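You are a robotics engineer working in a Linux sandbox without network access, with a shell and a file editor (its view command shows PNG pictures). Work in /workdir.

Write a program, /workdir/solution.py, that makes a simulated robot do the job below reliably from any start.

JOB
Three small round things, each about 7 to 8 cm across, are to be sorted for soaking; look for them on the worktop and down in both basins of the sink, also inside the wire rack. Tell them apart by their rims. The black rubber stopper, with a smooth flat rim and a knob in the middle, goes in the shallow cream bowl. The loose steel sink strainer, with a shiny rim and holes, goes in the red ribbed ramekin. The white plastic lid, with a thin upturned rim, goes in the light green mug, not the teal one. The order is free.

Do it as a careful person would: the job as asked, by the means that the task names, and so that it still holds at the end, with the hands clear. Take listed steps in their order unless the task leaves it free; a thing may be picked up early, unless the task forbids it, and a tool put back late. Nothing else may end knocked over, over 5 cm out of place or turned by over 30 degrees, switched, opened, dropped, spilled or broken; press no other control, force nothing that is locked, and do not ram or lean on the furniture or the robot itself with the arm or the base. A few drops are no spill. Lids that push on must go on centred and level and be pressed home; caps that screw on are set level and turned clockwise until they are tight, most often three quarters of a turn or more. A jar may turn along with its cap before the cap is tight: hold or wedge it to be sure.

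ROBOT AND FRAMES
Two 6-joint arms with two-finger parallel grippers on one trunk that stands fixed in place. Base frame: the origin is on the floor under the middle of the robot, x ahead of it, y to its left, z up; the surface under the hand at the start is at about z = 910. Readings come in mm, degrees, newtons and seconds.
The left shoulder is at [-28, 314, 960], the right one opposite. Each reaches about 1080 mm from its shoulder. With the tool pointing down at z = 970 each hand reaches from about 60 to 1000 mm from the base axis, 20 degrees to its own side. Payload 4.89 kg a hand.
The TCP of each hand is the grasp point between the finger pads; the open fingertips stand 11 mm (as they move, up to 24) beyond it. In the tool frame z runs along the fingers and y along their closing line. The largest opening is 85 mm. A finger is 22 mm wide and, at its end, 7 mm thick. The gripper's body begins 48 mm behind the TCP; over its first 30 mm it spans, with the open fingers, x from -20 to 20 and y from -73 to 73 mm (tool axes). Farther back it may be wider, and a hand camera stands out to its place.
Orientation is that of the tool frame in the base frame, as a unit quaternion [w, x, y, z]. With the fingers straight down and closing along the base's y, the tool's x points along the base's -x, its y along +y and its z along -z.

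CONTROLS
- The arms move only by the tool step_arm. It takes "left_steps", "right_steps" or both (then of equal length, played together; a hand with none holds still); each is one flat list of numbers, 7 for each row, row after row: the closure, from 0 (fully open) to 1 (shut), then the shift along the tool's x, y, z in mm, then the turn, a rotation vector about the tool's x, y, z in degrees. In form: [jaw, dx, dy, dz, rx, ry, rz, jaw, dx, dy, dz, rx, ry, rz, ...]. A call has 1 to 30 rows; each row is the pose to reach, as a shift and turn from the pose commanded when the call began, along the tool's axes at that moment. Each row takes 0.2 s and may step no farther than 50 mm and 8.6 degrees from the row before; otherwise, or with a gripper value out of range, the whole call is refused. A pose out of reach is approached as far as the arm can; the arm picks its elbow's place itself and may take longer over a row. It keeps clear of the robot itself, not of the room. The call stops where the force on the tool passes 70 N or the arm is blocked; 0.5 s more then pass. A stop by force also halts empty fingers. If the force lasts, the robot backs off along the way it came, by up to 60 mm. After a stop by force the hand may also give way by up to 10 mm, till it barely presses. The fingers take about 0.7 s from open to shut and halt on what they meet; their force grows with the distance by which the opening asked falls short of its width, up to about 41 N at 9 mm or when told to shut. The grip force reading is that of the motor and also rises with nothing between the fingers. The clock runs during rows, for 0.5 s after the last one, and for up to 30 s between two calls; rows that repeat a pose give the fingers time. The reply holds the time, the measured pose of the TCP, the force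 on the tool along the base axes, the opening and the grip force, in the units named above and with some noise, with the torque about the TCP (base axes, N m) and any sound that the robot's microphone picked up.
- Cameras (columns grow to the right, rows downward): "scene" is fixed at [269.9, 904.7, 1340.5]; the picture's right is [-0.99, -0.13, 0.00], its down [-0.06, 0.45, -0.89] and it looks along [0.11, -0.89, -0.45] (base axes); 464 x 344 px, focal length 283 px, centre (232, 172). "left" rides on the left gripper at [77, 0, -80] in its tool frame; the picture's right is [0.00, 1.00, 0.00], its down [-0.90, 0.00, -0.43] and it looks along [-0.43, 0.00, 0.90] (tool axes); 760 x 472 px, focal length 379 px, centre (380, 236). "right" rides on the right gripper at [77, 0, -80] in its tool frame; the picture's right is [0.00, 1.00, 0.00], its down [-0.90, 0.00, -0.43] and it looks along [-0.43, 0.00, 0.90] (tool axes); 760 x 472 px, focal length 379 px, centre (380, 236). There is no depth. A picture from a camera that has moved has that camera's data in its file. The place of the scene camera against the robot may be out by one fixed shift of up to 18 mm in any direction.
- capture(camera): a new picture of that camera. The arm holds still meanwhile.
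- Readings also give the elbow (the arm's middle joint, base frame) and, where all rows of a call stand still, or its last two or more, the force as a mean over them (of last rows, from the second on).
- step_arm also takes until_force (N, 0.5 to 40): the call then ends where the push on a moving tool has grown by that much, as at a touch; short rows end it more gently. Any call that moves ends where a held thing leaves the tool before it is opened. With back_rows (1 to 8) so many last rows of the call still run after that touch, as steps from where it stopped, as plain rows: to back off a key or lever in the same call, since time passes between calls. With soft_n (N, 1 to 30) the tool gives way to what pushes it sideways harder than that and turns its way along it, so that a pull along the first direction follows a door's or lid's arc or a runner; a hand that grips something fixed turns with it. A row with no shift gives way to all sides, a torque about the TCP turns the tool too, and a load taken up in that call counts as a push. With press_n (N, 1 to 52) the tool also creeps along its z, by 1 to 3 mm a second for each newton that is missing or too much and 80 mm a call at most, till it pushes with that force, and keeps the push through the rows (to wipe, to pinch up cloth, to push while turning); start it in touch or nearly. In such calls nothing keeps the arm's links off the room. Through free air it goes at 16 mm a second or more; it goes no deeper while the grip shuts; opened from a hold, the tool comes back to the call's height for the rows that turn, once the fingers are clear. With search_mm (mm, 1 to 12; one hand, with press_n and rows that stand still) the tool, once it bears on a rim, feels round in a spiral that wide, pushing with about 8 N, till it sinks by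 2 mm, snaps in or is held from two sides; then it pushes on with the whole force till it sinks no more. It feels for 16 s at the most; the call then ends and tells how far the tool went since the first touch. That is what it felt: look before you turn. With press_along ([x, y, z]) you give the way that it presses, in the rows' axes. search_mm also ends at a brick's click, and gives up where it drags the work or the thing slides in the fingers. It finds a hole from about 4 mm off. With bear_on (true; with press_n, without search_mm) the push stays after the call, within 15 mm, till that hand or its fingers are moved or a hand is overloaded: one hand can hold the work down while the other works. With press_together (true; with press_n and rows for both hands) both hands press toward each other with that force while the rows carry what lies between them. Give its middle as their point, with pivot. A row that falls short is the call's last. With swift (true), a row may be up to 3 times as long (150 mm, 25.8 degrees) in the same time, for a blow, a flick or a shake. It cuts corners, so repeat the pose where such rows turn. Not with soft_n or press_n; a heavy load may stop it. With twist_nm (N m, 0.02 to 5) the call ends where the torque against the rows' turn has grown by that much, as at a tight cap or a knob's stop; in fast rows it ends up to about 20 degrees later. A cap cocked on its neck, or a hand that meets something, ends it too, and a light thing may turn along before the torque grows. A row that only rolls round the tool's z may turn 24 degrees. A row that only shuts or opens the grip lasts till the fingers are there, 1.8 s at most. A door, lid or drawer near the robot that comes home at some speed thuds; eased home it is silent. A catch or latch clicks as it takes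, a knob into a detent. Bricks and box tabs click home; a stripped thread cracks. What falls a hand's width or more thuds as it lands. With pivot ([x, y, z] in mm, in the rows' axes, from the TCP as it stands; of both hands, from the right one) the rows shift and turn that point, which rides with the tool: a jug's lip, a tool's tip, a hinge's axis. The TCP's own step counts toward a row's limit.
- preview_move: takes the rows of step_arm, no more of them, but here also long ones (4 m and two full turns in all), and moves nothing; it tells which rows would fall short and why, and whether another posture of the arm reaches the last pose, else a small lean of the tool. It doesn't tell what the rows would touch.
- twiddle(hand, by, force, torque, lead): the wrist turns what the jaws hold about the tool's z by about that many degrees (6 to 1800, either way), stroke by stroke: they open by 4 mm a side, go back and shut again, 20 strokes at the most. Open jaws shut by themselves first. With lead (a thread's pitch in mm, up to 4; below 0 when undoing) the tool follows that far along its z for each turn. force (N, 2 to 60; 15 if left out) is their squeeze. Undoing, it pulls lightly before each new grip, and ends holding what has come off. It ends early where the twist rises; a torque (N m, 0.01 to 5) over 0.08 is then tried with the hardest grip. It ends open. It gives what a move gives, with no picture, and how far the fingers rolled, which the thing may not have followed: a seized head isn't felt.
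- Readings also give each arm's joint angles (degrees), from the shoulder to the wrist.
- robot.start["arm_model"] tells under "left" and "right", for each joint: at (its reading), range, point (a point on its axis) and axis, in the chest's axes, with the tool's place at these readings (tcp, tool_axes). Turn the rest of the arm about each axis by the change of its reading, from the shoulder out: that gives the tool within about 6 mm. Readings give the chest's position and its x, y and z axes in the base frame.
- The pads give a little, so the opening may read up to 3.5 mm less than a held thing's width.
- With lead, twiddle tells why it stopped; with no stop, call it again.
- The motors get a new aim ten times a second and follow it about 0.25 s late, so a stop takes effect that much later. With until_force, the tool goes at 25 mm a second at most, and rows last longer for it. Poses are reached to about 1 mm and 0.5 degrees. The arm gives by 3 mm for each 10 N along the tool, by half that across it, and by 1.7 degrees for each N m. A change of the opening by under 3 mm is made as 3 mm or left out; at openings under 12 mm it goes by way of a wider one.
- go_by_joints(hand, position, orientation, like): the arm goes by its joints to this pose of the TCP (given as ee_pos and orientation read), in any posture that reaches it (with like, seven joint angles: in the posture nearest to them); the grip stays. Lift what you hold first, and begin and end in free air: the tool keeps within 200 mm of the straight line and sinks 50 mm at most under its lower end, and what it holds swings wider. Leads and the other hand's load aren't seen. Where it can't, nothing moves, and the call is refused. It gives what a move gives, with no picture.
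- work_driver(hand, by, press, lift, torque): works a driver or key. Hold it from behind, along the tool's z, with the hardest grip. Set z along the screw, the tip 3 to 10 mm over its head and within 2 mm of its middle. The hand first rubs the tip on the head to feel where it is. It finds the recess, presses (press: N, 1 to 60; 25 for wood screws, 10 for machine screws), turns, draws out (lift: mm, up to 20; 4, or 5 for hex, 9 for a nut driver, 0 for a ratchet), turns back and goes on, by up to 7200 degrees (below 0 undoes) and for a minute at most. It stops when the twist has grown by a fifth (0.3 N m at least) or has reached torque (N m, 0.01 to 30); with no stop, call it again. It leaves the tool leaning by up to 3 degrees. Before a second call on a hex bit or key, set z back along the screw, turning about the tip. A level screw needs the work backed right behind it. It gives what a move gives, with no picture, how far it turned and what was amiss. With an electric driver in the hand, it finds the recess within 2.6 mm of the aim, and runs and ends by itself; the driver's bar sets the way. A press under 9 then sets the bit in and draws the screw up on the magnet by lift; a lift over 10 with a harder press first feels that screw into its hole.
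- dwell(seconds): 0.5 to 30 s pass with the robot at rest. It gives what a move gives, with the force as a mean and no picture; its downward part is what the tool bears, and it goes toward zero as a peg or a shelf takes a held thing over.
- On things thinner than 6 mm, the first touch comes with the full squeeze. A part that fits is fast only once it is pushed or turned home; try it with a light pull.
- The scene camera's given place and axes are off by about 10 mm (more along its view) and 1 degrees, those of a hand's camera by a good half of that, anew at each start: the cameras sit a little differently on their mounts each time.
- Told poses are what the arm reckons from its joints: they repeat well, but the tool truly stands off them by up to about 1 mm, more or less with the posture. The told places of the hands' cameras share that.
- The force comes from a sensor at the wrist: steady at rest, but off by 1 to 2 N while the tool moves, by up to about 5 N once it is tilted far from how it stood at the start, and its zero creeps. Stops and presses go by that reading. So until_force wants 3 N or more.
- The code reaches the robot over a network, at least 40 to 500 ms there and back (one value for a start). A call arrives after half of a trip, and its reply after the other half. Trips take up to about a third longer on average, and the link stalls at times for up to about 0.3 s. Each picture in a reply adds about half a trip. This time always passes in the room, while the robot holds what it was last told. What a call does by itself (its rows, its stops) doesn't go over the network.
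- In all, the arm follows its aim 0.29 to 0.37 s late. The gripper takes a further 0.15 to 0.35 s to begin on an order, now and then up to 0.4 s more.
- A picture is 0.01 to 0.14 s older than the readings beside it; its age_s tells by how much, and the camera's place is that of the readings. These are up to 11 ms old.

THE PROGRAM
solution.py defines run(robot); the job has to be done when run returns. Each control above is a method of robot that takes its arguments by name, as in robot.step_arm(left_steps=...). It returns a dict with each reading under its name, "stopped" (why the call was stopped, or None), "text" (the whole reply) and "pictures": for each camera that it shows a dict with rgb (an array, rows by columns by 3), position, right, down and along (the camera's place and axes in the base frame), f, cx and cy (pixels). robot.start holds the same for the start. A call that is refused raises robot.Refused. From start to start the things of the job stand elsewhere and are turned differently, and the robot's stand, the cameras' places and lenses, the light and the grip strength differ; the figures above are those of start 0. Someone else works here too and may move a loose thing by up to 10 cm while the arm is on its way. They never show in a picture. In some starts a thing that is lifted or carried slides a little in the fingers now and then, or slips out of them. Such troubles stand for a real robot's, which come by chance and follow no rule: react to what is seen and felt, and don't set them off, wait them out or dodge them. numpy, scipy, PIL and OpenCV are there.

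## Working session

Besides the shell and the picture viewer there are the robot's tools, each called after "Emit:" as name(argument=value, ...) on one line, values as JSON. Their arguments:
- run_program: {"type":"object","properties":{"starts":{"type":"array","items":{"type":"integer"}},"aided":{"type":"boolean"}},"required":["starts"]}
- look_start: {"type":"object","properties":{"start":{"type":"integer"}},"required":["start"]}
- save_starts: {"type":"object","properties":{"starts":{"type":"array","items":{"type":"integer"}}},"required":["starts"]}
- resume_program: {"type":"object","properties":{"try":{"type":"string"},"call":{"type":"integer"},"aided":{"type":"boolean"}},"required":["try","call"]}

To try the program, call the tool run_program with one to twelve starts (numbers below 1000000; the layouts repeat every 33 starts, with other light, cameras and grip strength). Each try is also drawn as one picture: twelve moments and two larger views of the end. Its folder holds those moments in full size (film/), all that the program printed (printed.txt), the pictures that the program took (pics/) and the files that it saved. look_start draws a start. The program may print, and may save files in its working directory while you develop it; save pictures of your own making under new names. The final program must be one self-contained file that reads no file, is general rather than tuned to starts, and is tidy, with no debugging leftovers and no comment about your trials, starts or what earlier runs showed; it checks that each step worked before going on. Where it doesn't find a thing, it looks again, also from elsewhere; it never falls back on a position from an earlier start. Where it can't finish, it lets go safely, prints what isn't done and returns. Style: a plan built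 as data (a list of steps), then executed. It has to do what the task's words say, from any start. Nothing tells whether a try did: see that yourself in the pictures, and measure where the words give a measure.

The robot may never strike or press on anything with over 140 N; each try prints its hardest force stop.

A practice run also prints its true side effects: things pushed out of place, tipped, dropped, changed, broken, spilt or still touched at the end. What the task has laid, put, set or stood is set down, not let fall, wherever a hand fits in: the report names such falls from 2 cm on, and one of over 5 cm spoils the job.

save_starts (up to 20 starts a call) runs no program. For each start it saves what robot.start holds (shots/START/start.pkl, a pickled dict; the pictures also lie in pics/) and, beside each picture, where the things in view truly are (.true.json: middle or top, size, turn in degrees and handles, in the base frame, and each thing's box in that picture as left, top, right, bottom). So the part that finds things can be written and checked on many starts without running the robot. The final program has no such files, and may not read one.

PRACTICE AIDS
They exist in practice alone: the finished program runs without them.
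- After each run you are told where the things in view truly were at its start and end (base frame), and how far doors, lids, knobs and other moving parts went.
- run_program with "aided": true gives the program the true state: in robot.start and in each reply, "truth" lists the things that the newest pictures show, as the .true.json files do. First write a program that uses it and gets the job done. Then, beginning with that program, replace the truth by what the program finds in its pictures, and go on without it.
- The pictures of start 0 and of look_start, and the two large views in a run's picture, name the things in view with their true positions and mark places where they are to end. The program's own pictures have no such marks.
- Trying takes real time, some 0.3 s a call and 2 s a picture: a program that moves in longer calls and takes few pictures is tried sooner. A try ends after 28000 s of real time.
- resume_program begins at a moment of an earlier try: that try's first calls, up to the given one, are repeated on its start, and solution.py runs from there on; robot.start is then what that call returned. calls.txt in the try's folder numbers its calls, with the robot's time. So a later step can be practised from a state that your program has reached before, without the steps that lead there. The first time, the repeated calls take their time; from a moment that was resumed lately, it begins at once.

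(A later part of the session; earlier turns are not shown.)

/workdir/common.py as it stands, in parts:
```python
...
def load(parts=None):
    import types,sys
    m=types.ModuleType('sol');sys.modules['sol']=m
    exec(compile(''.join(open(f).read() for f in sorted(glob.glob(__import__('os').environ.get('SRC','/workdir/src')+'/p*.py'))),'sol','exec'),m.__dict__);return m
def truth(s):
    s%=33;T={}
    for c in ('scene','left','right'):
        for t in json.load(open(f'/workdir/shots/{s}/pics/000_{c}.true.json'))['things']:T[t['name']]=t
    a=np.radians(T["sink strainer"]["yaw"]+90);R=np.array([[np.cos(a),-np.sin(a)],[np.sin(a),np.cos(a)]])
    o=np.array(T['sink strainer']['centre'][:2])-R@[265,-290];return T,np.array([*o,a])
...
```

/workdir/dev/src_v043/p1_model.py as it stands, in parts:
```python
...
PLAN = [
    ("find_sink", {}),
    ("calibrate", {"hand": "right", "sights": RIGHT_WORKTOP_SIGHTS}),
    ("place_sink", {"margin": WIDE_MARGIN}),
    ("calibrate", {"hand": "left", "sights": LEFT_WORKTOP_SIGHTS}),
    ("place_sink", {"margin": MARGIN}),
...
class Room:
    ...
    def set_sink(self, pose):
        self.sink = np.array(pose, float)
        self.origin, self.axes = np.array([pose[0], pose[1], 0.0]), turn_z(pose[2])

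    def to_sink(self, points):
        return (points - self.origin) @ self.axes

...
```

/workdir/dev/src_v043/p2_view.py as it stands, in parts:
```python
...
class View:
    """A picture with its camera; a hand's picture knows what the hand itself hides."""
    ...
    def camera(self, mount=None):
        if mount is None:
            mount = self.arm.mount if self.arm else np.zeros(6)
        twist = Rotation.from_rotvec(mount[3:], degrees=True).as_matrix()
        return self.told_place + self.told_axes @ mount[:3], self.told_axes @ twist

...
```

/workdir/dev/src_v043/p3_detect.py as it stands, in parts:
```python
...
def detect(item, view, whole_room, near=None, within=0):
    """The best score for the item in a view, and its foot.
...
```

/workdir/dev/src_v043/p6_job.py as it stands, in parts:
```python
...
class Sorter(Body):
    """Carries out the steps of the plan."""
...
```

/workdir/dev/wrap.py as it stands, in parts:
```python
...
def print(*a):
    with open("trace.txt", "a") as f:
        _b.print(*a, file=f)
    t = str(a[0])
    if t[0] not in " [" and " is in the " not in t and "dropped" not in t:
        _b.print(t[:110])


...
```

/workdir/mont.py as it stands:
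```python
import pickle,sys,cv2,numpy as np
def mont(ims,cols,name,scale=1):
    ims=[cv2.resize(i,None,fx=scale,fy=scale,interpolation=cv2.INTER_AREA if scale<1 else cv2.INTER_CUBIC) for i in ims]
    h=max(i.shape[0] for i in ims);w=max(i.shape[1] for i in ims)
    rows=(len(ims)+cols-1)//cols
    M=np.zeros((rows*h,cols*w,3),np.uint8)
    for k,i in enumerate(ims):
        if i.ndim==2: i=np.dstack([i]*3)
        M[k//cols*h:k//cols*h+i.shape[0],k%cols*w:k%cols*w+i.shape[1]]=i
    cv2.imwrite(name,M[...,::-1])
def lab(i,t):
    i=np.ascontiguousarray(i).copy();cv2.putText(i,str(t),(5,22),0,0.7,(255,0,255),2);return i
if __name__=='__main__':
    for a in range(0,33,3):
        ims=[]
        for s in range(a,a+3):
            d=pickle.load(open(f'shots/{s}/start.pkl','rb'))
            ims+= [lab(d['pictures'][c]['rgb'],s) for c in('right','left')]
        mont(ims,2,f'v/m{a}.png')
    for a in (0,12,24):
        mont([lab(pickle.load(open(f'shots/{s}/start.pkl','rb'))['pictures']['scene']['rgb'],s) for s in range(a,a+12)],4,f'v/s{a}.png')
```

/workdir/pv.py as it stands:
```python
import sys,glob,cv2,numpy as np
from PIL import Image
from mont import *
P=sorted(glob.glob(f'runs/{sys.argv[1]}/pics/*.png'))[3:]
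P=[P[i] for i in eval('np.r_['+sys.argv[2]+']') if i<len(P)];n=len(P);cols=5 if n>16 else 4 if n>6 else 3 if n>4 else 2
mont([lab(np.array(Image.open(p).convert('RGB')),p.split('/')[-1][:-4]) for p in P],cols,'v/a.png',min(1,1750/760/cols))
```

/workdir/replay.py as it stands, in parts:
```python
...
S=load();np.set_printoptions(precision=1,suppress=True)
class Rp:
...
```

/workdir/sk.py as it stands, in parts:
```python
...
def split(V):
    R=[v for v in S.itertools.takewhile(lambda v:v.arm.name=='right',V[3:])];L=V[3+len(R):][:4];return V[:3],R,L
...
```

View /workdir/v/a.png

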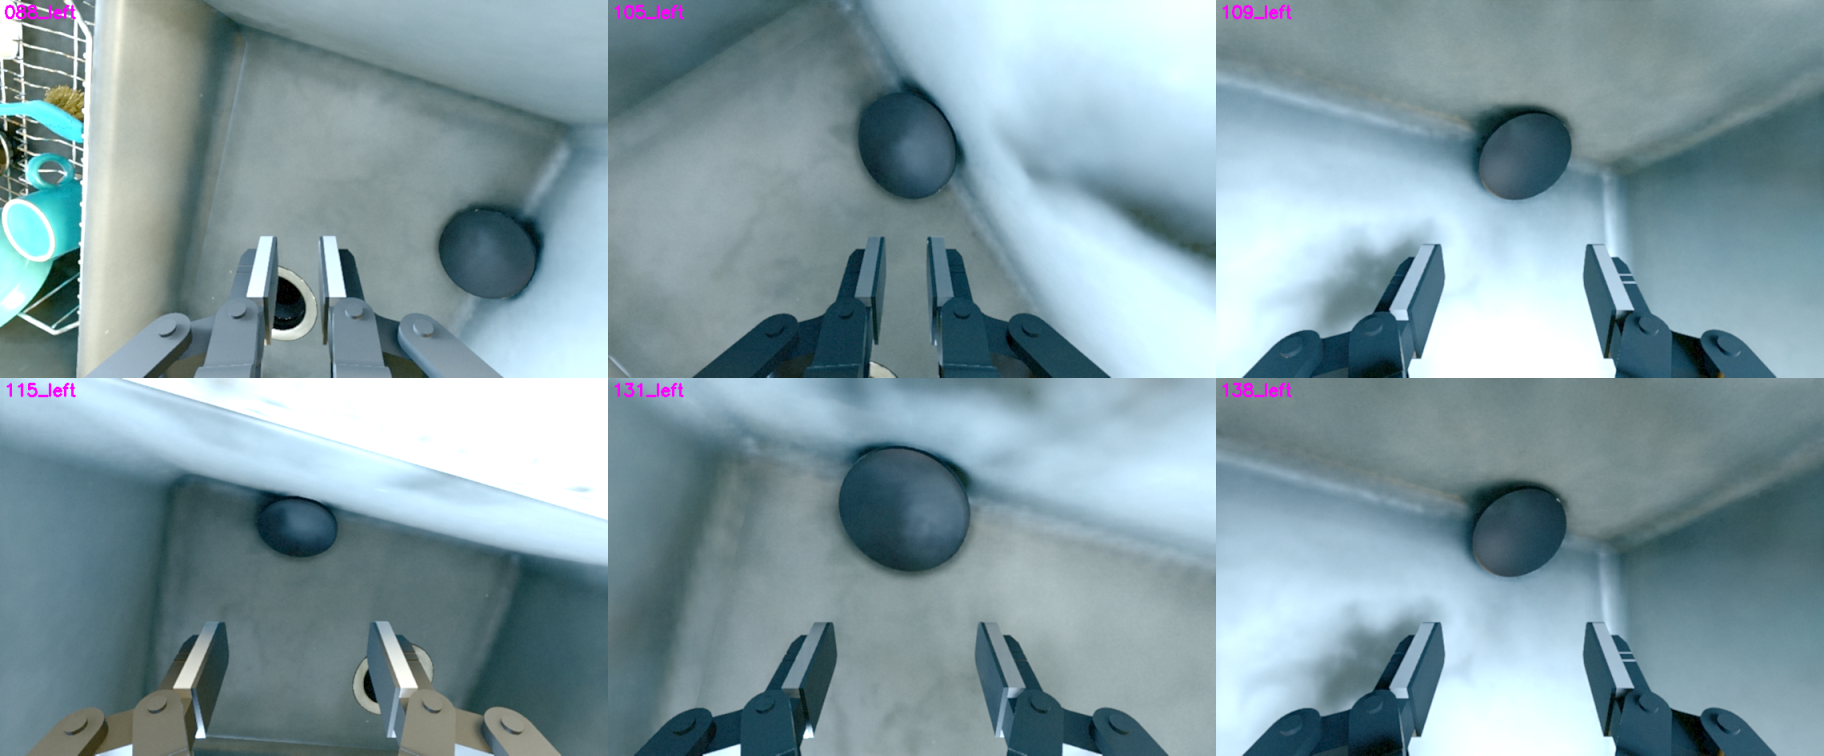

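```bash
cd /workdir && grep -n "tilt\|reached\|missed\|take\|DROP" runs/029_start4130/trace.txt | sed -n 1,70p | cut -c1-200; echo; grep -h "stopper.*tilt" runs/*/trace.txt | grep -v "tilt 0$" | sed -E 's/.* at (\[.*\]) tilt (.*)/\1 \2/' | sort | uniq -c | sort -k1 -n -r | head -50; cat common.py
```

```text
7:      pic 0 cream bowl 0.61 [ 738.5 -348.7  910. ] err [-0.5  2.3  0. ] at [ 217. -566.  910.] tilt 0
8:      pic 1 cream bowl 0.62 [ 738.3 -348.7  910. ] err [-0.7  2.3  0. ] at [ 217. -566.  910.] tilt 0
9:      pic 2 cream bowl 0.58 [ 736.5 -350.6  910. ] err [-2.5  0.4  0. ] at [ 217. -566.  910.] tilt 0
10:      pic 4 cream bowl 0.57 [ 739.1 -348.6  910. ] err [0.1 2.4 0. ] at [ 217. -566.  910.] tilt 0
11:      pic 5 cream bowl 0.74 [ 739.5 -349.3  910. ] err [0.5 1.7 0. ] at [ 217. -566.  910.] tilt 0
12:      pic 6 cream bowl 0.58 [ 743.1 -351.   910. ] err [4.1 0.  0. ] at [ 217. -566.  910.] tilt 0
13:      pic 7 cream bowl 0.71 [ 740.3 -349.2  910. ] err [1.3 1.8 0. ] at [ 217. -566.  910.] tilt 0
14:      pic 0 light green mug 0.69 [ 725.4 -733.4  910. ] err [ 2.9 -1.5  0. ] at [ 200. -947.  910.] tilt 0
15:      pic 3 light green mug 0.62 [ 725.5 -732.6  910. ] err [ 3.1 -0.7  0. ] at [ 200. -947.  910.] tilt 0
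16:      pic 6 light green mug 0.44 [ 725.2 -735.   910. ] err [ 2.7 -3.   0. ] at [ 200. -947.  910.] tilt 0
17:      pic 0 red ramekin 0.76 [ 581.8 -691.6  910. ] err [ 0.8 -0.6  0. ] at [  58. -906.  910.] tilt 0
18:      pic 2 red ramekin 0.60 [ 582.6 -692.3  910. ] err [ 1.6 -1.3  0. ] at [  58. -906.  910.] tilt 0
19:      pic 3 red ramekin 0.73 [ 581.5 -692.   910. ] err [ 0.5 -1.   0. ] at [  58. -906.  910.] tilt 0
20:      pic 4 red ramekin 0.53 [ 582.5 -693.   910. ] err [ 1.5 -2.   0. ] at [  58. -906.  910.] tilt 0
21:      pic 7 red ramekin 0.49 [ 585.3 -692.7  910. ] err [ 4.3 -1.7  0. ] at [  58. -906.  910.] tilt 0
22:      pic 1 plastic lid 0.64 [ 490.3 -400.9  910. ] err [0.3 0.1 0. ] at [ -32. -615.  910.] tilt 0
23:      pic 3 plastic lid 0.65 [ 489.7 -400.8  910. ] err [-0.3  0.2  0. ] at [ -32. -615.  910.] tilt 0
24:      pic 4 plastic lid 0.60 [ 490.5 -401.4  910. ] err [ 0.5 -0.4  0. ] at [ -32. -615.  910.] tilt 0
25:      pic 6 plastic lid 0.63 [ 490.5 -401.7  910. ] err [ 0.5 -0.7  0. ] at [ -32. -615.  910.] tilt 0
26:      pic 7 plastic lid 0.58 [ 489.6 -401.9  910. ] err [-0.4 -0.9  0. ] at [ -32. -615.  910.] tilt 0
27:      pic 9 sink stopper 0.51 [801. 413. 638.] err [0. 4. 0.] at [281. 194. 638.] tilt 0
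28:      pic 11 sink stopper 0.57 [801.3 410.9 638. ] err [0.3 1.9 0. ] at [281. 194. 638.] tilt 0
29:      pic 13 sink stopper 0.68 [801.6 410.1 638. ] err [0.6 1.1 0. ] at [281. 194. 638.] tilt 0
30:      pic 4 sink strainer 0.44 [789.7 -76.3 655. ] err [2.7 0.7 0. ] at [ 266. -292.  655.] tilt 0
31:      pic 5 sink strainer 0.42 [790.8 -76.  655. ] err [3.8 1.  0. ] at [ 266. -292.  655.] tilt 0
32:      pic 6 sink strainer 0.47 [790.2 -75.3 655. ] err [3.2 1.7 0. ] at [ 266. -292.  655.] tilt 0
33:      pic 8 sink strainer 0.58 [788.5 -76.9 655. ] err [1.5 0.1 0. ] at [ 266. -292.  655.] tilt 0
34:      pic 9 sink strainer 0.53 [787.5 -77.5 655. ] err [ 0.5 -0.5  0. ] at [ 266. -292.  655.] tilt 0
35:      pic 10 sink strainer 0.54 [790.  -76.8 655. ] err [3.  0.2 0. ] at [ 266. -292.  655.] tilt 0
36:      pic 11 sink strainer 0.57 [789.9 -77.1 655. ] err [ 2.9 -0.1  0. ] at [ 266. -292.  655.] tilt 0
37:      pic 12 sink strainer 0.51 [789.7 -77.5 655. ] err [ 2.7 -0.5  0. ] at [ 266. -292.  655.] tilt 0
41:      pic 14 plastic lid 1.35 [ 490.4 -400.1  910. ] err [0.4 0.9 0. ] at [ -32. -615.  910.] tilt 0
44:  DROP plastic lid [ -32. -615.  978.]
45:[38 t144 cpu1] take ['plastic lid'] right tcp [ 490.4 -400.4 1020.5] lean 0 gap 74.2 F [-0.4, -0.2, -0.2] -> raised
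47:      pic 15 plastic lid 0.83 [ 488.9 -403.2  910. ] err [0.9 0.8 0. ] at [ -34. -618.  910.] tilt 0
51:      pic 16 plastic lid 1.33 [ 489.2 -402.9  910. ] err [1.2 1.1 0. ] at [ -34. -618.  910.] tilt 0
54:[46 t163 cpu1] take ['plastic lid'] right tcp [ 488.6 -402.6 1019.6] lean 0 gap 61.6 F [-0.3, 0.0, 0.1] 
55:      in hand off [ 0.3 -0.8 -1. ] tilt 0 model 0.2
56:      pic 17 light green mug 1.12 [ 723.6 -730.7  910. ] err [1.1 1.2 0. ] at [ 200. -947.  910.] tilt 0
57:      in hand off [ 1.  -0.5 -0.4] tilt 0 model 0.2
58:      pic 18 light green mug 1.09 [ 723.7 -730.5  910. ] err [1.3 1.4 0. ] at [ 200. -947.  910.] tilt 0
63:      pic 19 light green mug 1.32 [ 723.5 -731.   910. ] err [1.  0.9 0. ] at [ 200. -947.  910.] tilt 0
68:      pic 20 sink stopper 1.18 [802.1 410.1 638. ] err [1.1 1.1 0. ] at [281. 194. 638.] tilt 0
69:      pic 20 sink stopper 1.20 [802.1 410.1 638. ] err [1.1 1.1 0. ] at [281. 194. 638.] tilt 0
70:      pic 20 upturned sink stopper 0.37 [794.3 404.8 638. ] err [-6.7 -4.2  0. ] at [281. 194. 638.] tilt 0
73:[65 t216 cpu1] take ['sink stopper'] left tcp [792.7 401.1 812.6] lean 5 gap 25.2 F [0.2, 0.0, -0.6] 
74:  DROP sink stopper [103.  61. 924.]
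78:      pic 23 cream bowl 1.43 [ 739.2 -349.7  910. ] err [0.2 1.3 0. ] at [ 217. -566.  910.] tilt 0
80:      pic 24 cream bowl 1.41 [ 739.3 -349.7  910. ] err [0.3 1.3 0. ] at [ 217. -566.  910.] tilt 0
82:      pic 25 cream bowl 1.46 [ 739.  -349.9  910. ] err [-0.   1.1  0. ] at [ 217. -566.  910.] tilt 0
100:      pic 65 upturned sink stopper 0.68 [642.8 266.7 638. ] err [ 0.8  2.7 19. ] at [122.  49. 619.] tilt 150
103:the upturned sink stopper cannot be reached where it seems to be
105:      pic 68 cream bowl 1.43 [ 739.2 -349.7  910. ] err [0.2 1.3 0. ] at [ 217. -566.  910.] tilt 0
107:      pic 69 cream bowl 1.41 [ 739.4 -349.7  910. ] err [0.4 1.3 0. ] at [ 217. -566.  910.] tilt 0
109:      pic 70 cream bowl 1.46 [ 739.2 -349.5  910. ] err [0.2 1.5 0. ] at [ 217. -566.  910.] tilt 0
112:      pic 71 upturned sink stopper 0.49 [643.3 265.  638. ] err [ 1.3  1.  19. ] at [122.  49. 619.] tilt 150
116:the upturned sink stopper cannot be reached where it seems to be
117:      pic 72 upturned sink stopper 0.50 [642.9 264.9 638. ] err [ 0.9  0.9 19. ] at [122.  49. 619.] tilt 150
120:the upturned sink stopper cannot be reached where it seems to be
121:      pic 73 upturned sink stopper 0.46 [643.2 265.1 638. ] err [ 1.2  1.1 19. ] at [122.  49. 619.] tilt 150
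124:the upturned sink stopper cannot be reached where it seems to be
125:      pic 74 upturned sink stopper 0.50 [643.  264.4 638. ] err [ 1.   0.4 19. ] at [122.  49. 619.] tilt 150
128:the upturned sink stopper cannot be reached where it seems to be
129:      pic 75 upturned sink stopper 0.49 [643.2 264.8 638. ] err [ 1.2  0.8 19. ] at [122.  49. 619.] tilt 150
132:the upturned sink stopper cannot be reached where it seems to be
133:      pic 76 upturned sink stopper 0.49 [643.1 265.  638. ] err [ 1.1  1.  19. ] at [122.  49. 619.] tilt 150
136:the upturned sink stopper cannot be reached where it seems to be
137:      pic 77 upturned sink stopper 0.48 [643.2 265.1 638. ] err [ 1.2  1.1 19. ] at [122.  49. 619.] tilt 150
140:the upturned sink stopper cannot be reached where it seems to be
141:      pic 78 upturned sink stopper 0.45 [643.1 265.1 638. ] err [ 1.1  1.1 19. ] at [122.  49. 619.] tilt 150

     16 [122.  49. 619.] 150
      8 [188. 230. 638.] 180
      8 [154.  87. 638.] 180
      8 [ -28. -223.  910.] 180
      7 [188. 231. 638.] 180
      6 [242. 302. 638.] 180
      6 [182. 167. 638.] 180
      5 [236. 298. 638.] 180
      5 [234. 294. 638.] 180
      5 [188. 232. 638.] 180
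      4 [233. 293. 638.] 180
      4 [183. 168. 638.] 180
      3 [384. 169. 638.] 180
      3 [244. 304. 638.] 180
      3 [187. 231. 638.] 180
      3 [186. 170. 638.] 180
      3 [152. 268. 638.] 180
      3 [ -22. -224.  910.] 180
      2 [386. 164. 638.] 180
      2 [385. 168. 638.] 180
      2 [384. 170. 638.] 180
      2 [384. 168. 638.] 180
      2 [244. 306. 638.] 180
      2 [235. 299. 638.] 180
      2 [152. 279. 638.] 180
      2 [152. 273. 638.] 180
      2 [152. 270. 638.] 180
      2 [151. 283. 638.] 180
      2 [151. 281. 638.] 180
      2 [150. 259. 638.] 180
      2 [ 107. -555.  915.] 9
      2 [  94. -479.  910.] 180
      1 [386. 163. 638.] 180
      1 [384. 167. 638.] 180
      1 [384. 166. 638.] 180
      1 [384. 165. 638.] 180
      1 [384. 164. 638.] 180
      1 [383. 164. 638.] 180
      1 [244. 305. 638.] 180
      1 [234. 298. 638.] 180
      1 [191. 176. 638.] 180
      1 [189. 231. 638.] 180
      1 [187. 171. 638.] 180
      1 [185. 169. 638.] 180
      1 [184. 169. 638.] 180
      1 [168. 254. 638.] 180
      1 [152. 277. 638.] 180
      1 [152. 274. 638.] 180
      1 [152. 266. 638.] 180
      1 [151. 265. 638.] 180
import json,pickle,glob,numpy as np
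def load(parts=None):
    import types,sys
    m=types.ModuleType('sol');sys.modules['sol']=m
    exec(compile(''.join(open(f).read() for f in sorted(glob.glob(__import__('os').environ.get('SRC','/workdir/src')+'/p*.py'))),'sol','exec'),m.__dict__);return m
def truth(s):
    s%=33;T={}
    for c in ('scene','left','right'):
        for t in json.load(open(f'/workdir/shots/{s}/pics/000_{c}.true.json'))['things']:T[t['name']]=t
    a=np.radians(T["sink strainer"]["yaw"]+90);R=np.array([[np.cos(a),-np.sin(a)],[np.sin(a),np.cos(a)]])
    o=np.array(T['sink strainer']['centre'][:2])-R@[265,-290];return T,np.array([*o,a])
def feet(T):
    F={}
    for n,k in(('sink stopper',)*2,('sink strainer',)*2,('plastic lid',)*2,('cream bowl',)*2,('red ramekin','ramekin'),('light green mug','green mug')):
        if k not in T:continue
        t=T[k];p=np.array(t['centre'][:2]+[t['foot_top_z'][0]])
        if k=='green mug':a=np.radians(t['yaw']);p[:2]-=18.5*np.array([np.cos(a),np.sin(a)])
        F[n]=p
    return F
```

View /workdir/v/e044.png

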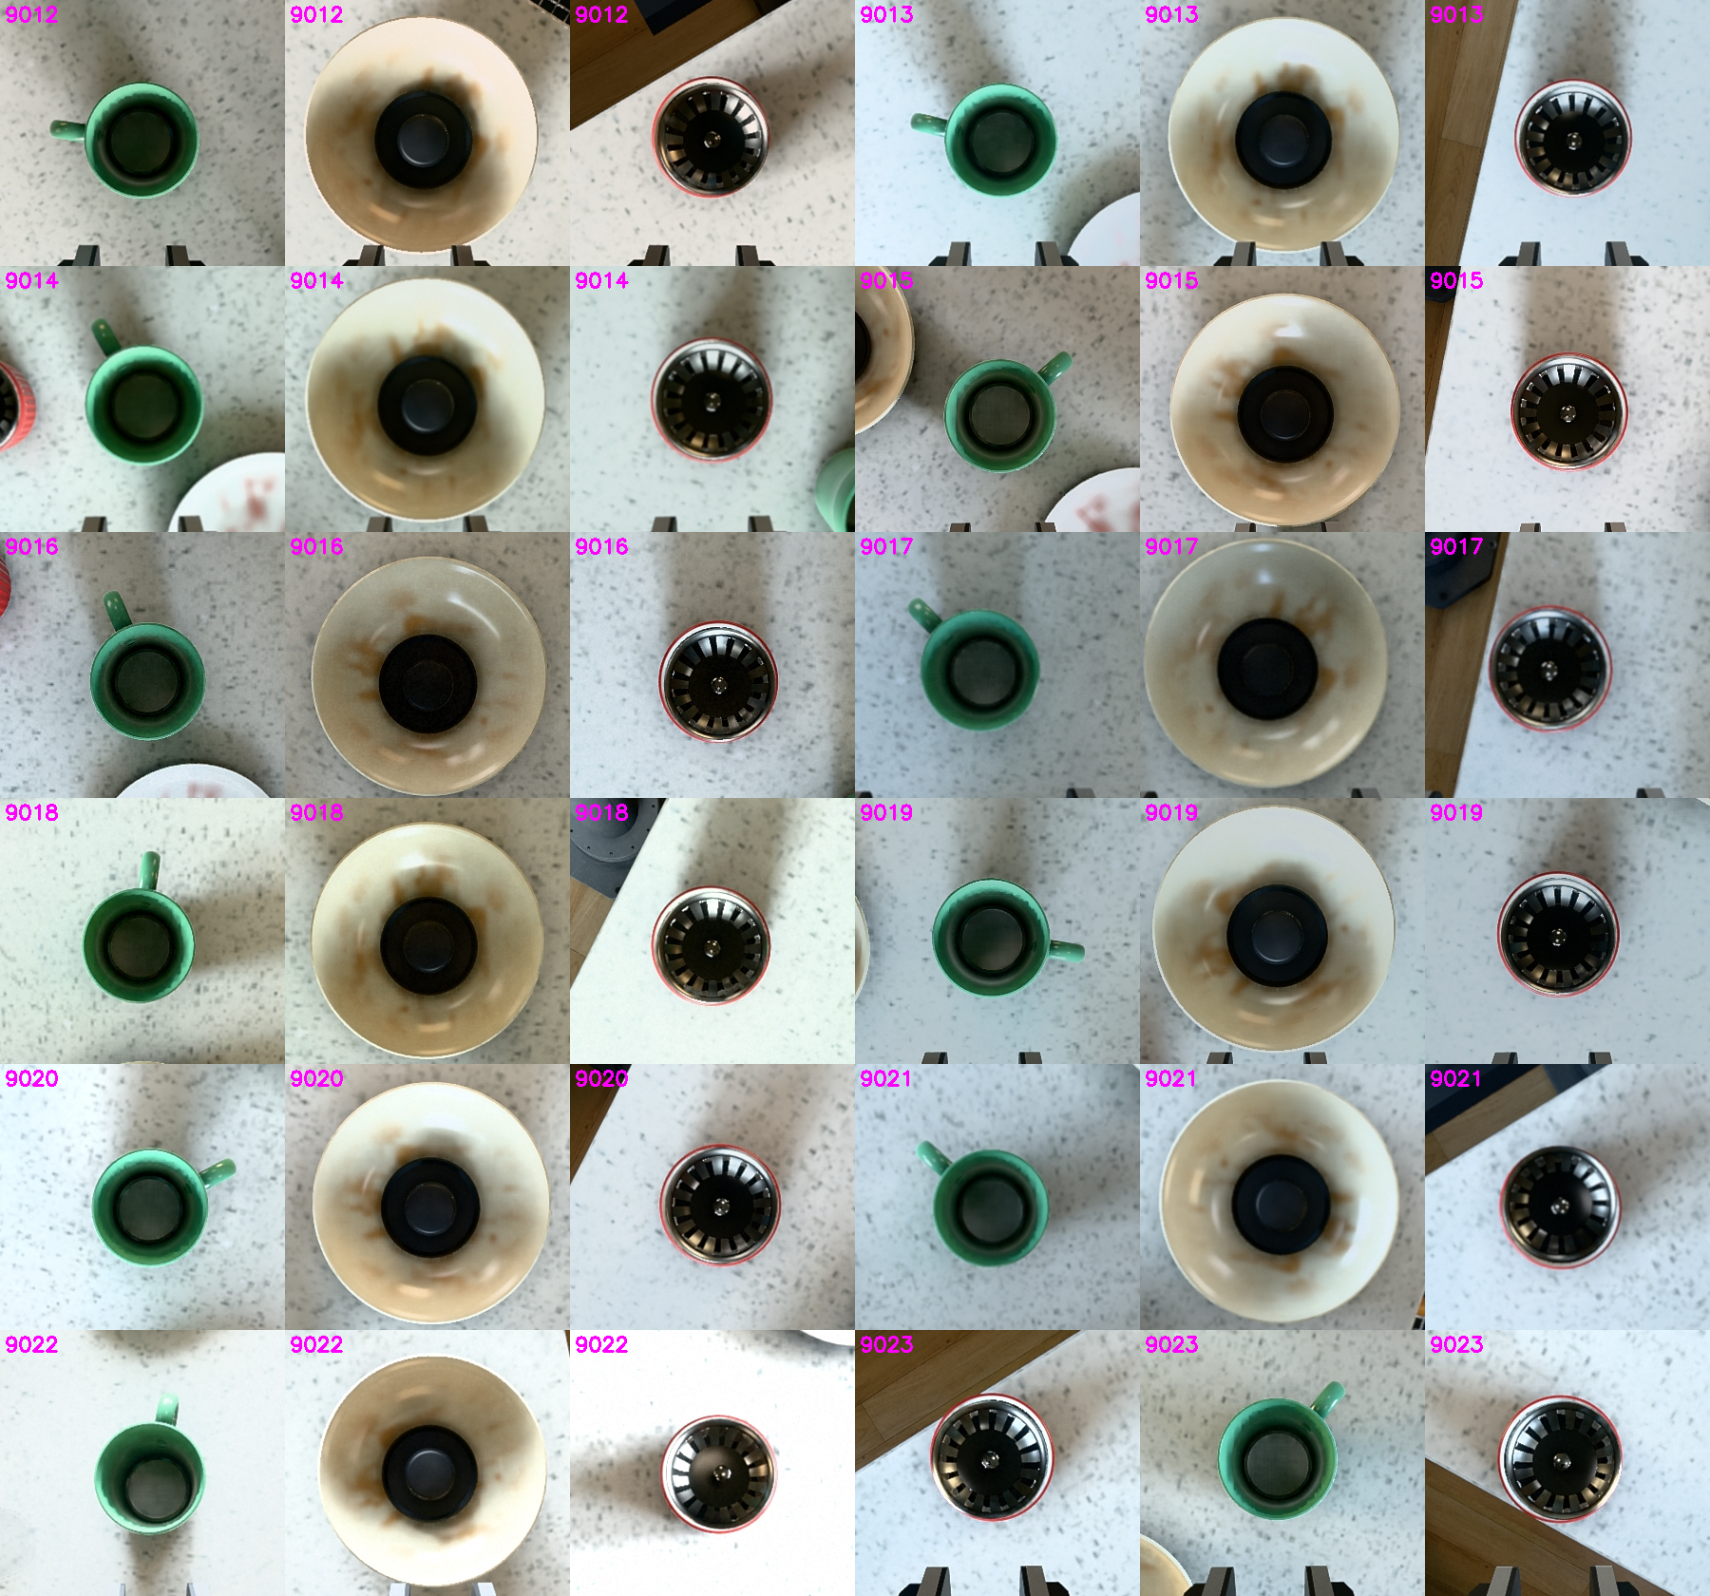

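Emit:
save_starts(starts=[9023])

```text
shots/9023: start.pkl, pics/000_scene.true.json, pics/000_right.true.json, pics/000_left.true.json
```

```bash
cd /workdir && grep -h "take \['upturned" -B3 runs/*/trace.txt | grep "take\|set_gap\|feel" | cut -c1-170 | head -70
```

```text
[238 t783 cpu0] feel_towards [] left tcp [660.5 537.5 665.7] lean 30 gap 85.2 F [0.2, 0.8, 0.4] aim [660.5 537.  666.2] -> False
[239 t785 cpu0] set_gap [] left tcp [661.5 536.3 668.2] lean 30 gap 66.8 F [1.6, -1.0, 5.9] 
[240 t788 cpu0] set_gap [] left tcp [661.5 536.3 668.3] lean 30 gap 84.8 F [0.2, 1.2, 0.1] 
[241 t792 cpu0] take ['upturned sink stopper'] left tcp [710.2 487.4 786.9] lean 30 gap 84.8 F [-0.3, 0.7, -0.1] -> raised
[247 t814 cpu0] feel_towards [] left tcp [659.4 538.8 665.5] lean 30 gap 84.8 F [0.1, 0.8, 0.7] aim [660.5 538.7 666.2] -> False
[248 t816 cpu0] set_gap [] left tcp [660.9 537.8 667.9] lean 30 gap 66.5 F [0.9, -0.3, 5.8] 
[249 t819 cpu0] set_gap [] left tcp [660.9 537.7 668. ] lean 30 gap 85.2 F [0.1, 1.2, 0.0] 
[250 t822 cpu0] take ['upturned sink stopper'] left tcp [709.6 489.9 787.7] lean 30 gap 85.2 F [-0.3, 1.0, 0.1] -> raised
[256 t846 cpu0] feel_towards [] left tcp [661.  539.7 666.2] lean 30 gap 85.2 F [0.0, 0.3, -0.1] aim [660.6 539.7 666.2] -> False
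[257 t848 cpu0] set_gap [] left tcp [661.4 539.  668.9] lean 30 gap 66.8 F [0.5, -0.9, 5.8] 
[258 t851 cpu0] set_gap [] left tcp [661.5 538.9 669. ] lean 30 gap 84.8 F [0.1, 0.8, -0.1] 
[259 t855 cpu0] take ['upturned sink stopper'] left tcp [709.4 490.4 787.3] lean 30 gap 84.8 F [0.0, 0.3, -0.6] -> raised
[265 t878 cpu0] feel_towards [] left tcp [660.6 540.1 666. ] lean 30 gap 84.8 F [0.2, 0.4, 0.5] aim [660.8 540.7 666.2] -> False
[266 t880 cpu0] set_gap [] left tcp [662.5 540.1 668.7] lean 30 gap 66.5 F [1.8, -1.1, 5.7] 
[267 t882 cpu0] set_gap [] left tcp [662.4 540.1 668.7] lean 30 gap 85.2 F [0.2, 0.7, -0.2] 
[268 t886 cpu0] take ['upturned sink stopper'] left tcp [710.7 490.4 786.8] lean 30 gap 85.2 F [0.2, 0.7, -0.2] -> raised
[274 t916 cpu0] feel_towards [] left tcp [661.3 543.1 666.4] lean 30 gap 85.2 F [0.1, 0.3, 0.2] aim [661.8 542.3 666.2] -> False
[275 t918 cpu0] set_gap [] left tcp [662.2 542.2 668.5] lean 30 gap 66.8 F [1.1, -1.3, 5.1] 
[276 t921 cpu0] set_gap [] left tcp [662.2 542.1 668.6] lean 30 gap 84.8 F [0.4, 0.3, -0.1] 
[277 t925 cpu0] take ['upturned sink stopper'] left tcp [711.1 492.5 787.4] lean 30 gap 84.8 F [-0.5, 0.8, -0.2] -> raised
[283 t953 cpu0] feel_towards [] left tcp [661.8 544.  666.2] lean 30 gap 84.8 F [0.2, 0.2, 0.6] aim [662.1 544.  666.2] -> False
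[284 t955 cpu0] set_gap [] left tcp [662.8 543.4 668. ] lean 30 gap 66.5 F [0.9, -0.8, 5.0] 
[285 t958 cpu0] set_gap [] left tcp [662.9 543.4 668.1] lean 30 gap 85.2 F [0.2, 0.8, 0.1] 
[286 t961 cpu0] take ['upturned sink stopper'] left tcp [710.8 495.2 787.6] lean 30 gap 85.2 F [-0.4, 1.0, -0.2] -> raised
[292 t989 cpu0] feel_towards [] left tcp [662.8 544.9 665.6] lean 30 gap 85.2 F [0.3, 0.6, 0.1] aim [662.8 544.9 666.2] -> False
[293 t991 cpu0] set_gap [] left tcp [663.8 544.  667.7] lean 29 gap 66.8 F [1.5, -1.0, 4.9] 
[294 t993 cpu0] set_gap [] left tcp [663.8 544.  667.8] lean 30 gap 84.8 F [0.0, 0.9, -0.1] 
[295 t997 cpu0] take ['upturned sink stopper'] left tcp [712.8 495.5 786.8] lean 30 gap 84.8 F [0.5, 0.6, 0.0] -> raised
[300 t1022 cpu0] feel_towards [] left tcp [662.9 545.5 666.2] lean 30 gap 84.8 F [0.1, 0.8, -0.1] aim [662.8 546.  666.2] -> False
[301 t1024 cpu0] set_gap [] left tcp [663.8 544.6 669.5] lean 30 gap 66.5 F [0.7, -1.5, 6.2] 
[302 t1026 cpu0] set_gap [] left tcp [663.9 544.6 669.6] lean 30 gap 85.2 F [-0.1, 0.4, -0.6] 
[303 t1030 cpu0] take ['upturned sink stopper'] left tcp [712.1 495.3 787.7] lean 30 gap 85.2 F [0.0, 1.1, -0.3] -> raised
[311 t1059 cpu0] feel_towards [] left tcp [665.6 551.6 665.9] lean 45 gap 85.2 F [0.8, 0.4, -0.6] aim [666.1 551.8 666.3] -> False
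[312 t1061 cpu0] set_gap [] left tcp [666.9 550.1 668. ] lean 45 gap 66.8 F [2.8, -1.5, 3.2] 
[313 t1064 cpu0] set_gap [] left tcp [666.9 550.1 668. ] lean 45 gap 84.8 F [0.4, 0.4, -1.0] 
[314 t1068 cpu0] take ['upturned sink stopper'] left tcp [715.3 465.2 765. ] lean 45 gap 84.8 F [0.3, 0.7, -0.7] -> raised
[322 t1097 cpu0] feel_towards [] left tcp [665.8 553.3 665.9] lean 45 gap 84.8 F [0.5, 0.6, -0.3] aim [666.  553.3 666.3] -> False
[323 t1099 cpu0] set_gap [] left tcp [667.  552.4 667.9] lean 45 gap 66.5 F [1.4, -1.2, 3.9] 
[324 t1101 cpu0] set_gap [] left tcp [667.  552.5 668. ] lean 45 gap 85.2 F [0.2, 1.1, -0.3] 
[325 t1105 cpu1] take ['upturned sink stopper'] left tcp [715.4 467.8 764.5] lean 45 gap 85.2 F [0.2, 1.0, -0.7] -> raised
[332 t1132 cpu0] feel_towards [] left tcp [666.3 554.8 666.1] lean 40 gap 85.2 F [0.2, 0.5, -0.4] aim [666.3 554.8 666.4] -> False
[333 t1134 cpu0] set_gap [] left tcp [667.3 553.7 668.5] lean 40 gap 66.8 F [1.4, -1.7, 5.7] 
[334 t1137 cpu0] set_gap [] left tcp [667.3 553.8 668.6] lean 40 gap 84.8 F [0.1, 0.4, 0.0] 
[335 t1141 cpu1] take ['upturned sink stopper'] left tcp [710.9 476.3 772.9] lean 40 gap 84.8 F [-0.3, 0.7, -0.6] -> raised
[341 t1167 cpu0] feel_towards [] left tcp [666.1 556.2 666.2] lean 40 gap 84.8 F [0.1, 0.4, -0.1] aim [666.3 556.2 666.4] -> False
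[342 t1169 cpu0] set_gap [] left tcp [666.4 555.8 667.6] lean 40 gap 66.5 F [0.6, -0.9, 3.1] 
[343 t1171 cpu0] set_gap [] left tcp [666.6 555.8 666.5] lean 40 gap 85.2 F [0.4, 0.6, -0.3] 
[344 t1175 cpu0] take ['upturned sink stopper'] left tcp [711.2 478.6 774.3] lean 40 gap 85.2 F [0.4, 1.0, -0.1] -> raised
[350 t1203 cpu0] feel_towards [] left tcp [665.9 560.6 666.3] lean 45 gap 85.2 F [0.6, 0.2, -0.3] aim [665.6 560.1 666.3] -> False
[351 t1205 cpu0] set_gap [] left tcp [665.8 560.5 667.8] lean 45 gap 66.5 F [1.0, 0.0, 3.1] 
[352 t1207 cpu0] set_gap [] left tcp [665.9 560.7 667. ] lean 45 gap 84.8 F [0.4, 0.6, -0.4] 
[353 t1211 cpu0] take ['upturned sink stopper'] left tcp [714.9 474.8 765.6] lean 45 gap 84.8 F [-0.2, 1.2, -0.4] -> raised
[360 t1237 cpu0] feel_towards [] left tcp [665.9 561.8 666.4] lean 45 gap 84.8 F [0.5, 1.1, -0.2] aim [665.6 561.8 666.3] -> False
[361 t1239 cpu0] set_gap [] left tcp [666.3 560.8 668.2] lean 45 gap 66.5 F [1.1, -1.3, 3.7] 
[362 t1242 cpu0] set_gap [] left tcp [666.3 560.8 668.3] lean 45 gap 85.2 F [0.6, 0.5, -0.6] 
[363 t1246 cpu1] take ['upturned sink stopper'] left tcp [715.2 476.1 765.2] lean 45 gap 85.2 F [0.6, 1.3, -0.5] -> raised
[370 t1275 cpu0] feel_towards [] left tcp [662.  560.  665.8] lean 40 gap 85.2 F [-0.1, 0.9, -0.3] aim [661.6 560.2 666.4] -> False
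[371 t1277 cpu0] set_gap [] left tcp [662.4 559.5 667.3] lean 40 gap 66.5 F [1.5, -0.5, 2.3] 
[372 t1279 cpu0] set_gap [] left tcp [661.2 559.9 666.2] lean 40 gap 85.2 F [0.0, 0.8, -0.8] 
[373 t1283 cpu1] take ['upturned sink stopper'] left tcp [725.8 496.3 772.9] lean 40 gap 85.2 F [-0.1, 1.1, -0.6] -> raised
[380 t1311 cpu0] feel_towards [] left tcp [661.6 562.8 666.1] lean 40 gap 85.2 F [-0.1, 0.2, -0.6] aim [661.1 562.1 666.4] -> False
[381 t1313 cpu0] set_gap [] left tcp [662.2 561.9 667.3] lean 40 gap 66.5 F [0.3, -0.7, 2.8] 
[382 t1315 cpu0] set_gap [] left tcp [661.3 562.6 666.4] lean 40 gap 84.8 F [0.1, 0.9, -0.4] 
[383 t1319 cpu0] take ['upturned sink stopper'] left tcp [725.  498.8 773.7] lean 40 gap 84.8 F [-0.5, 1.2, -0.8] -> raised
[187 t653 cpu0] feel_towards [] left tcp [972.9 383.6 665.7] lean 20 gap 84.8 F [1.1, 0.1, -0.9] aim [973.  383.5 665.4] -> False
[188 t655 cpu0] set_gap [] left tcp [972.6 383.6 667.5] lean 20 gap 66.8 F [-1.5, 0.3, 2.9] 
[189 t657 cpu0] set_gap [] left tcp [972.6 383.6 667.6] lean 20 gap 84.8 F [0.7, 0.3, -1.0] 
[190 t661 cpu0] take ['upturned sink stopper'] left tcp [924.2 383.2 797.1] lean 20 gap 84.8 F [1.0, 0.5, -1.1] -> raised
[195 t678 cpu0] feel_towards [] left tcp [939.4 367.9 663.2] lean 5 gap 84.8 F [0.0, -0.4, 0.2] aim [940.2 368.1 663.4] -> False
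[196 t680 cpu0] set_gap [] left tcp [940.  368.6 665.3] lean 5 gap 66.5 F [-1.4, 0.1, 4.5] 
```

```bash
cd /workdir && cat > rp3.py <<'E'
# state of an unaided try from its survey pictures, and views of its later pictures
from replay import *
run=sys.argv[1];st=int(run.split('start')[1])
import builtins;pp=builtins.print;builtins.print=lambda *a,**k:None
so=S.Sorter(Rp(run,st))
for step,a in S.PLAN[:8]:getattr(so,step)(**a)
builtins.print=pp
state=dict(sink=so.room.sink,rack=so.room.rack_load,mount={h:a.mount for h,a in so.arms.items()},white={h:a.white for h,a in so.arms.items()},places={i.name:p for i,p in so.room.places.items()})
pickle.dump(state,open(f'dev/state{st}.pkl','wb'));print(state['sink'],truth(st)[1],state['mount'],state['places'])
E
time python3 rp3.py 044_start9023; cat runs/044_start9023/pics/088_left.json
```

```text
[620.5 214.6   0. ] [622. 213.   0.] {'right': array([ 3.2,  5.9,  7.7, -0.3,  0.4,  0.6]), 'left': array([ 2. , -2.4, -7.5,  0.8,  0.2, -0.2])} {'cream bowl': array([ 800.2, -268.9,  910. ]), 'light green mug': array([ 978.8, -389.1,  910. ]), 'red ramekin': array([ 550.8, -518.5,  910. ]), 'plastic lid': array([ 557.6, -233.6,  910. ]), 'sink stopper': array([829.1, 389.1, 638. ]), 'sink strainer': array([888.7, -78.5, 655. ])}
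{"position": [673.4, 413.5, 954.2], "right": [-0.2889, 0.9171, -0.2745], "down": [0.8901, 0.3628, 0.2758], "along": [0.3526, -0.1646, -0.9212], "f": 379.0, "cx": 380.0, "cy": 236.0, "age_s": 0.051}
real	1m2.327s
user	0m57.932s
sys	0m5.593s
```

```bash
cd /workdir && cat > rp4.py <<'E'
from common import *
import sys
from PIL import Image
from scipy.spatial.transform import Rotation as Ro
S=load();np.set_printoptions(precision=1,suppress=True,linewidth=200)
def setup(st):
    D=pickle.load(open(f'dev/state{st}.pkl','rb'))
    class R:start=pickle.load(open(f'shots/{st}/start.pkl','rb'))
    so=S.Sorter(R);so.room.set_sink(D['sink']);so.room.rack_load=D['rack'];so.room.margin=30
    for h,a in so.arms.items():a.mount=D['mount'][h];a.white=D['white'][h]
    for i in (S.BOWL,S.MUG,S.RAMEKIN):so.room.places[i]=D['places'][i.name]
    return so
def view(so,f,gap=60):
    d=json.load(open(f[:-3]+'json'));d['rgb']=np.array(Image.open(f).convert('RGB'));a=so.arms[f.split('_')[-1][:-4]]
    C=np.column_stack([d['right'],d['down'],d['along']]);T=np.column_stack([[0,1,0],[-.9,0,-.435],[-.435,0,.9]])
    a.axes=Ro.from_matrix(C@T.T).as_matrix();a.tcp=np.array(d['position'])-a.axes@[77,0,-80];a.gap=gap
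    return S.View(d,a)
if __name__=='__main__':
    so=setup(9023)
    for f in sorted(glob.glob('runs/044_start9023/pics/*left.png')):
        n=int(f.split('/')[-1][:3])
        if not 80<n<330:continue
        v=view(so,f,25 if n<106 else 60);o=f'{n} eye {so.room.to_sink(v.camera()[0]).round()} '
        for i in (S.STOPPER,S.UPTURNED_STOPPER):
            sc,p=S.detect(i,v,so.room);o+=f' | {sc:.2f} {None if p is None else so.room.to_sink(p).round()}'
        print(o)
E
time python3 rp4.py
```

```text
86 eye [ 118.  126. 1025.]  | 0.31 [152. 336. 638.] | 0.44 [150. 328. 638.]
88 eye [ 48. 201. 960.]  | 0.27 [165. 349. 638.] | 0.51 [157. 341. 638.]
100 eye [ 118.  126. 1026.]  | 0.33 [152. 337. 638.] | 0.42 [150. 328. 638.]
102 eye [ 47. 201. 959.]  | 0.28 [165. 350. 638.] | 0.51 [157. 341. 638.]
105 eye [135. 310. 894.]  | 0.52 [157. 335. 638.] | 0.46 [151. 330. 638.]
109 eye [269. 137. 776.]  | 0.21 [154. 330. 638.] | 0.14 [171. 310. 638.]
113 eye [ 158.  337. 1025.]  | 0.23 [149. 326. 638.] | 0.24 [385. 320. 638.]
115 eye [104. 372. 969.]  | 0.29 [157. 330. 638.] | 0.11 [ 58. 321. 638.]
127 eye [ 158.  340. 1025.]  | 0.34 [156. 337. 638.] | 0.22 [388. 319. 638.]
129 eye [104. 371. 970.]  | 0.21 [156. 322. 638.] | 0.14 [ 53. 320. 638.]
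131 eye [164. 303. 853.]  | 0.32 [145. 339. 638.] | 0.59 [153. 334. 638.]
133 eye [ 133.  273. 1015.]  | 0.46 [151. 335. 638.] | 0.58 [151. 331. 638.]
138 eye [263. 137. 775.]  | 0.23 [155. 330. 638.] | 0.24 [169. 310. 638.]
141 eye [ 152.  338. 1025.]  | 0.30 [161. 331. 638.] | 0.24 [385. 319. 638.]
143 eye [ 98. 372. 969.]  | 0.35 [158. 329. 638.] | 0.13 [ 50. 319. 638.]
155 eye [ 154.  340. 1028.]  | 0.31 [161. 331. 638.] | 0.22 [382. 321. 638.]
157 eye [ 98. 371. 970.]  | 0.20 [156. 321. 638.] | 0.14 [ 44. 321. 638.]
159 eye [165. 304. 852.]  | 0.32 [145. 339. 638.] | 0.51 [153. 334. 638.]
161 eye [ 133.  272. 1016.]  | 0.42 [151. 336. 638.] | 0.62 [151. 331. 638.]
164 eye [ 324.  270. 1016.]  | 0.28 [152. 331. 638.] | 0.22 [148. 321. 638.]
166 eye [ 133.  132. 1015.]  | 0.18 [153. 336. 638.] | 0.29 [155. 327. 638.]
169 eye [ 319.  129. 1015.]  | 0.15 [147. 338. 638.] | 0.12 [154. 330. 638.]
172 eye [134. 309. 895.]  | 0.52 [157. 335. 638.] | 0.51 [151. 331. 638.]
176 eye [269. 137. 774.]  | 0.22 [153. 330. 638.] | 0.27 [170. 310. 638.]
179 eye [ 159.  338. 1026.]  | 0.30 [156. 336. 638.] | 0.23 [149. 325. 638.]
182 eye [105. 372. 969.]  | 0.22 [155. 321. 638.] | 0.13 [ 53. 320. 638.]
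193 eye [ 159.  341. 1026.]  | 0.24 [148. 338. 638.] | 0.22 [394. 320. 638.]
195 eye [104. 372. 969.]  | 0.21 [156. 321. 638.] | 0.14 [153. 322. 638.]
197 eye [184. 309. 851.]  | 0.27 [143. 339. 638.] | 0.42 [151. 334. 638.]
199 eye [ 133.  271. 1015.]  | 0.47 [151. 336. 638.] | 0.60 [152. 331. 638.]
204 eye [263. 138. 775.]  | 0.22 [156. 330. 638.] | 0.29 [168. 311. 638.]
207 eye [ 153.  339. 1026.]  | 0.30 [155. 337. 638.] | 0.24 [384. 319. 638.]
209 eye [ 98. 372. 969.]  | 0.20 [156. 322. 638.] | 0.12 [ 53. 320. 638.]
220 eye [ 153.  340. 1026.]  | 0.31 [156. 337. 638.] | 0.21 [394. 320. 638.]
222 eye [ 98. 372. 970.]  | 0.34 [158. 329. 638.] | 0.14 [ 50. 319. 638.]
224 eye [165. 304. 853.]  | 0.31 [145. 339. 638.] | 0.55 [153. 334. 638.]
227 eye [ 134.  273. 1016.]  | 0.42 [151. 336. 638.] | 0.60 [151. 331. 638.]
229 eye [ 324.  271. 1015.]  | 0.28 [153. 331. 638.] | 0.32 [158. 329. 638.]
231 eye [ 133.  132. 1015.]  | 0.15 [153. 336. 638.] | 0.25 [157. 327. 638.]
234 eye [ 319.  129. 1016.]  | 0.16 [148. 337. 638.] | 0.22 [156. 329. 638.]
236 eye [133. 310. 895.]  | 0.49 [157. 335. 638.] | 0.50 [151. 331. 638.]
241 eye [269. 137. 775.]  | 0.20 [154. 330. 638.] | 0.26 [169. 310. 638.]
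244 eye [ 159.  338. 1025.]  | 0.36 [156. 337. 638.] | 0.22 [385. 319. 638.]
246 eye [104. 371. 969.]  | 0.21 [156. 322. 638.] | 0.14 [152. 322. 638.]
257 eye [ 158.  337. 1025.]  | 0.31 [155. 337. 638.] | 0.23 [386. 319. 638.]
259 eye [105. 371. 969.]  | 0.21 [155. 322. 638.] | 0.12 [ 54. 320. 638.]
261 eye [182. 309. 851.]  | 0.29 [143. 338. 638.] | 0.30 [152. 334. 638.]
263 eye [ 134.  272. 1015.]  | 0.55 [151. 336. 638.] | 0.63 [151. 331. 638.]
268 eye [263. 137. 775.]  | 0.22 [157. 329. 638.] | 0.29 [168. 310. 638.]
271 eye [ 152.  338. 1025.]  | 0.26 [149. 336. 638.] | 0.23 [385. 319. 638.]
273 eye [ 90. 357. 969.]  | 0.30 [159. 336. 638.] | 0.21 [153. 324. 638.]
284 eye [ 152.  338. 1025.]  | 0.22 [162. 331. 638.] | 0.23 [383. 319. 638.]
286 eye [ 91. 357. 969.]  | 0.31 [162. 338. 638.] | 0.18 [154. 324. 638.]
288 eye [167. 303. 852.]  | 0.30 [145. 339. 638.] | 0.55 [153. 335. 638.]
290 eye [ 133.  274. 1016.]  | 0.45 [151. 335. 638.] | 0.61 [151. 331. 638.]
295 eye [263. 138. 774.]  | 0.24 [155. 329. 638.] | 0.26 [170. 310. 638.]
302 eye [208. 241. 892.]  | 0.22 [120. 350. 638.] | 0.44 [139. 337. 638.]
304 eye [200. 238. 891.]  | 0.22 [123. 350. 638.] | 0.44 [147. 328. 638.]
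306 eye [ 145.  335. 1026.]  | 0.27 [150. 325. 638.] | 0.14 [150. 324. 638.]
308 eye [ 89. 369. 968.]  | 0.27 [142. 331. 638.] | 0.11 [ 53. 320. 638.]
319 eye [ 144.  335. 1025.]  | 0.29 [151. 325. 638.] | 0.11 [151. 324. 638.]
321 eye [ 90. 369. 969.]  | 0.30 [140. 331. 638.] | 0.08 [ 60. 323. 638.]
323 eye [165. 303. 853.]  | 0.39 [137. 330. 638.] | 0.59 [143. 329. 638.]
325 eye [ 132.  273. 1015.]  | 0.34 [147. 334. 638.] | 0.53 [144. 331. 638.]
328 eye [ 324.  269. 1015.]  | 0.38 [148. 330. 638.] | 0.35 [136. 335. 638.]
real	0m40.341s
user	0m39.303s
sys	0m1.722s
```

```bash
cd /workdir && cat runs/041_start7004/printed.txt; ls runs/041_start7004/pics/*.png | wc -l; python3 pv.py 041_start7004 14:34
```

```text
the plastic lid slipped out of the fingers
the right camera cannot get a view of that place
sort: the plastic lid is nowhere to be seen
the plastic lid is NOT in the light green mug
the sink stopper is in the cream bowl
the sink strainer is in the red ramekin
78
```

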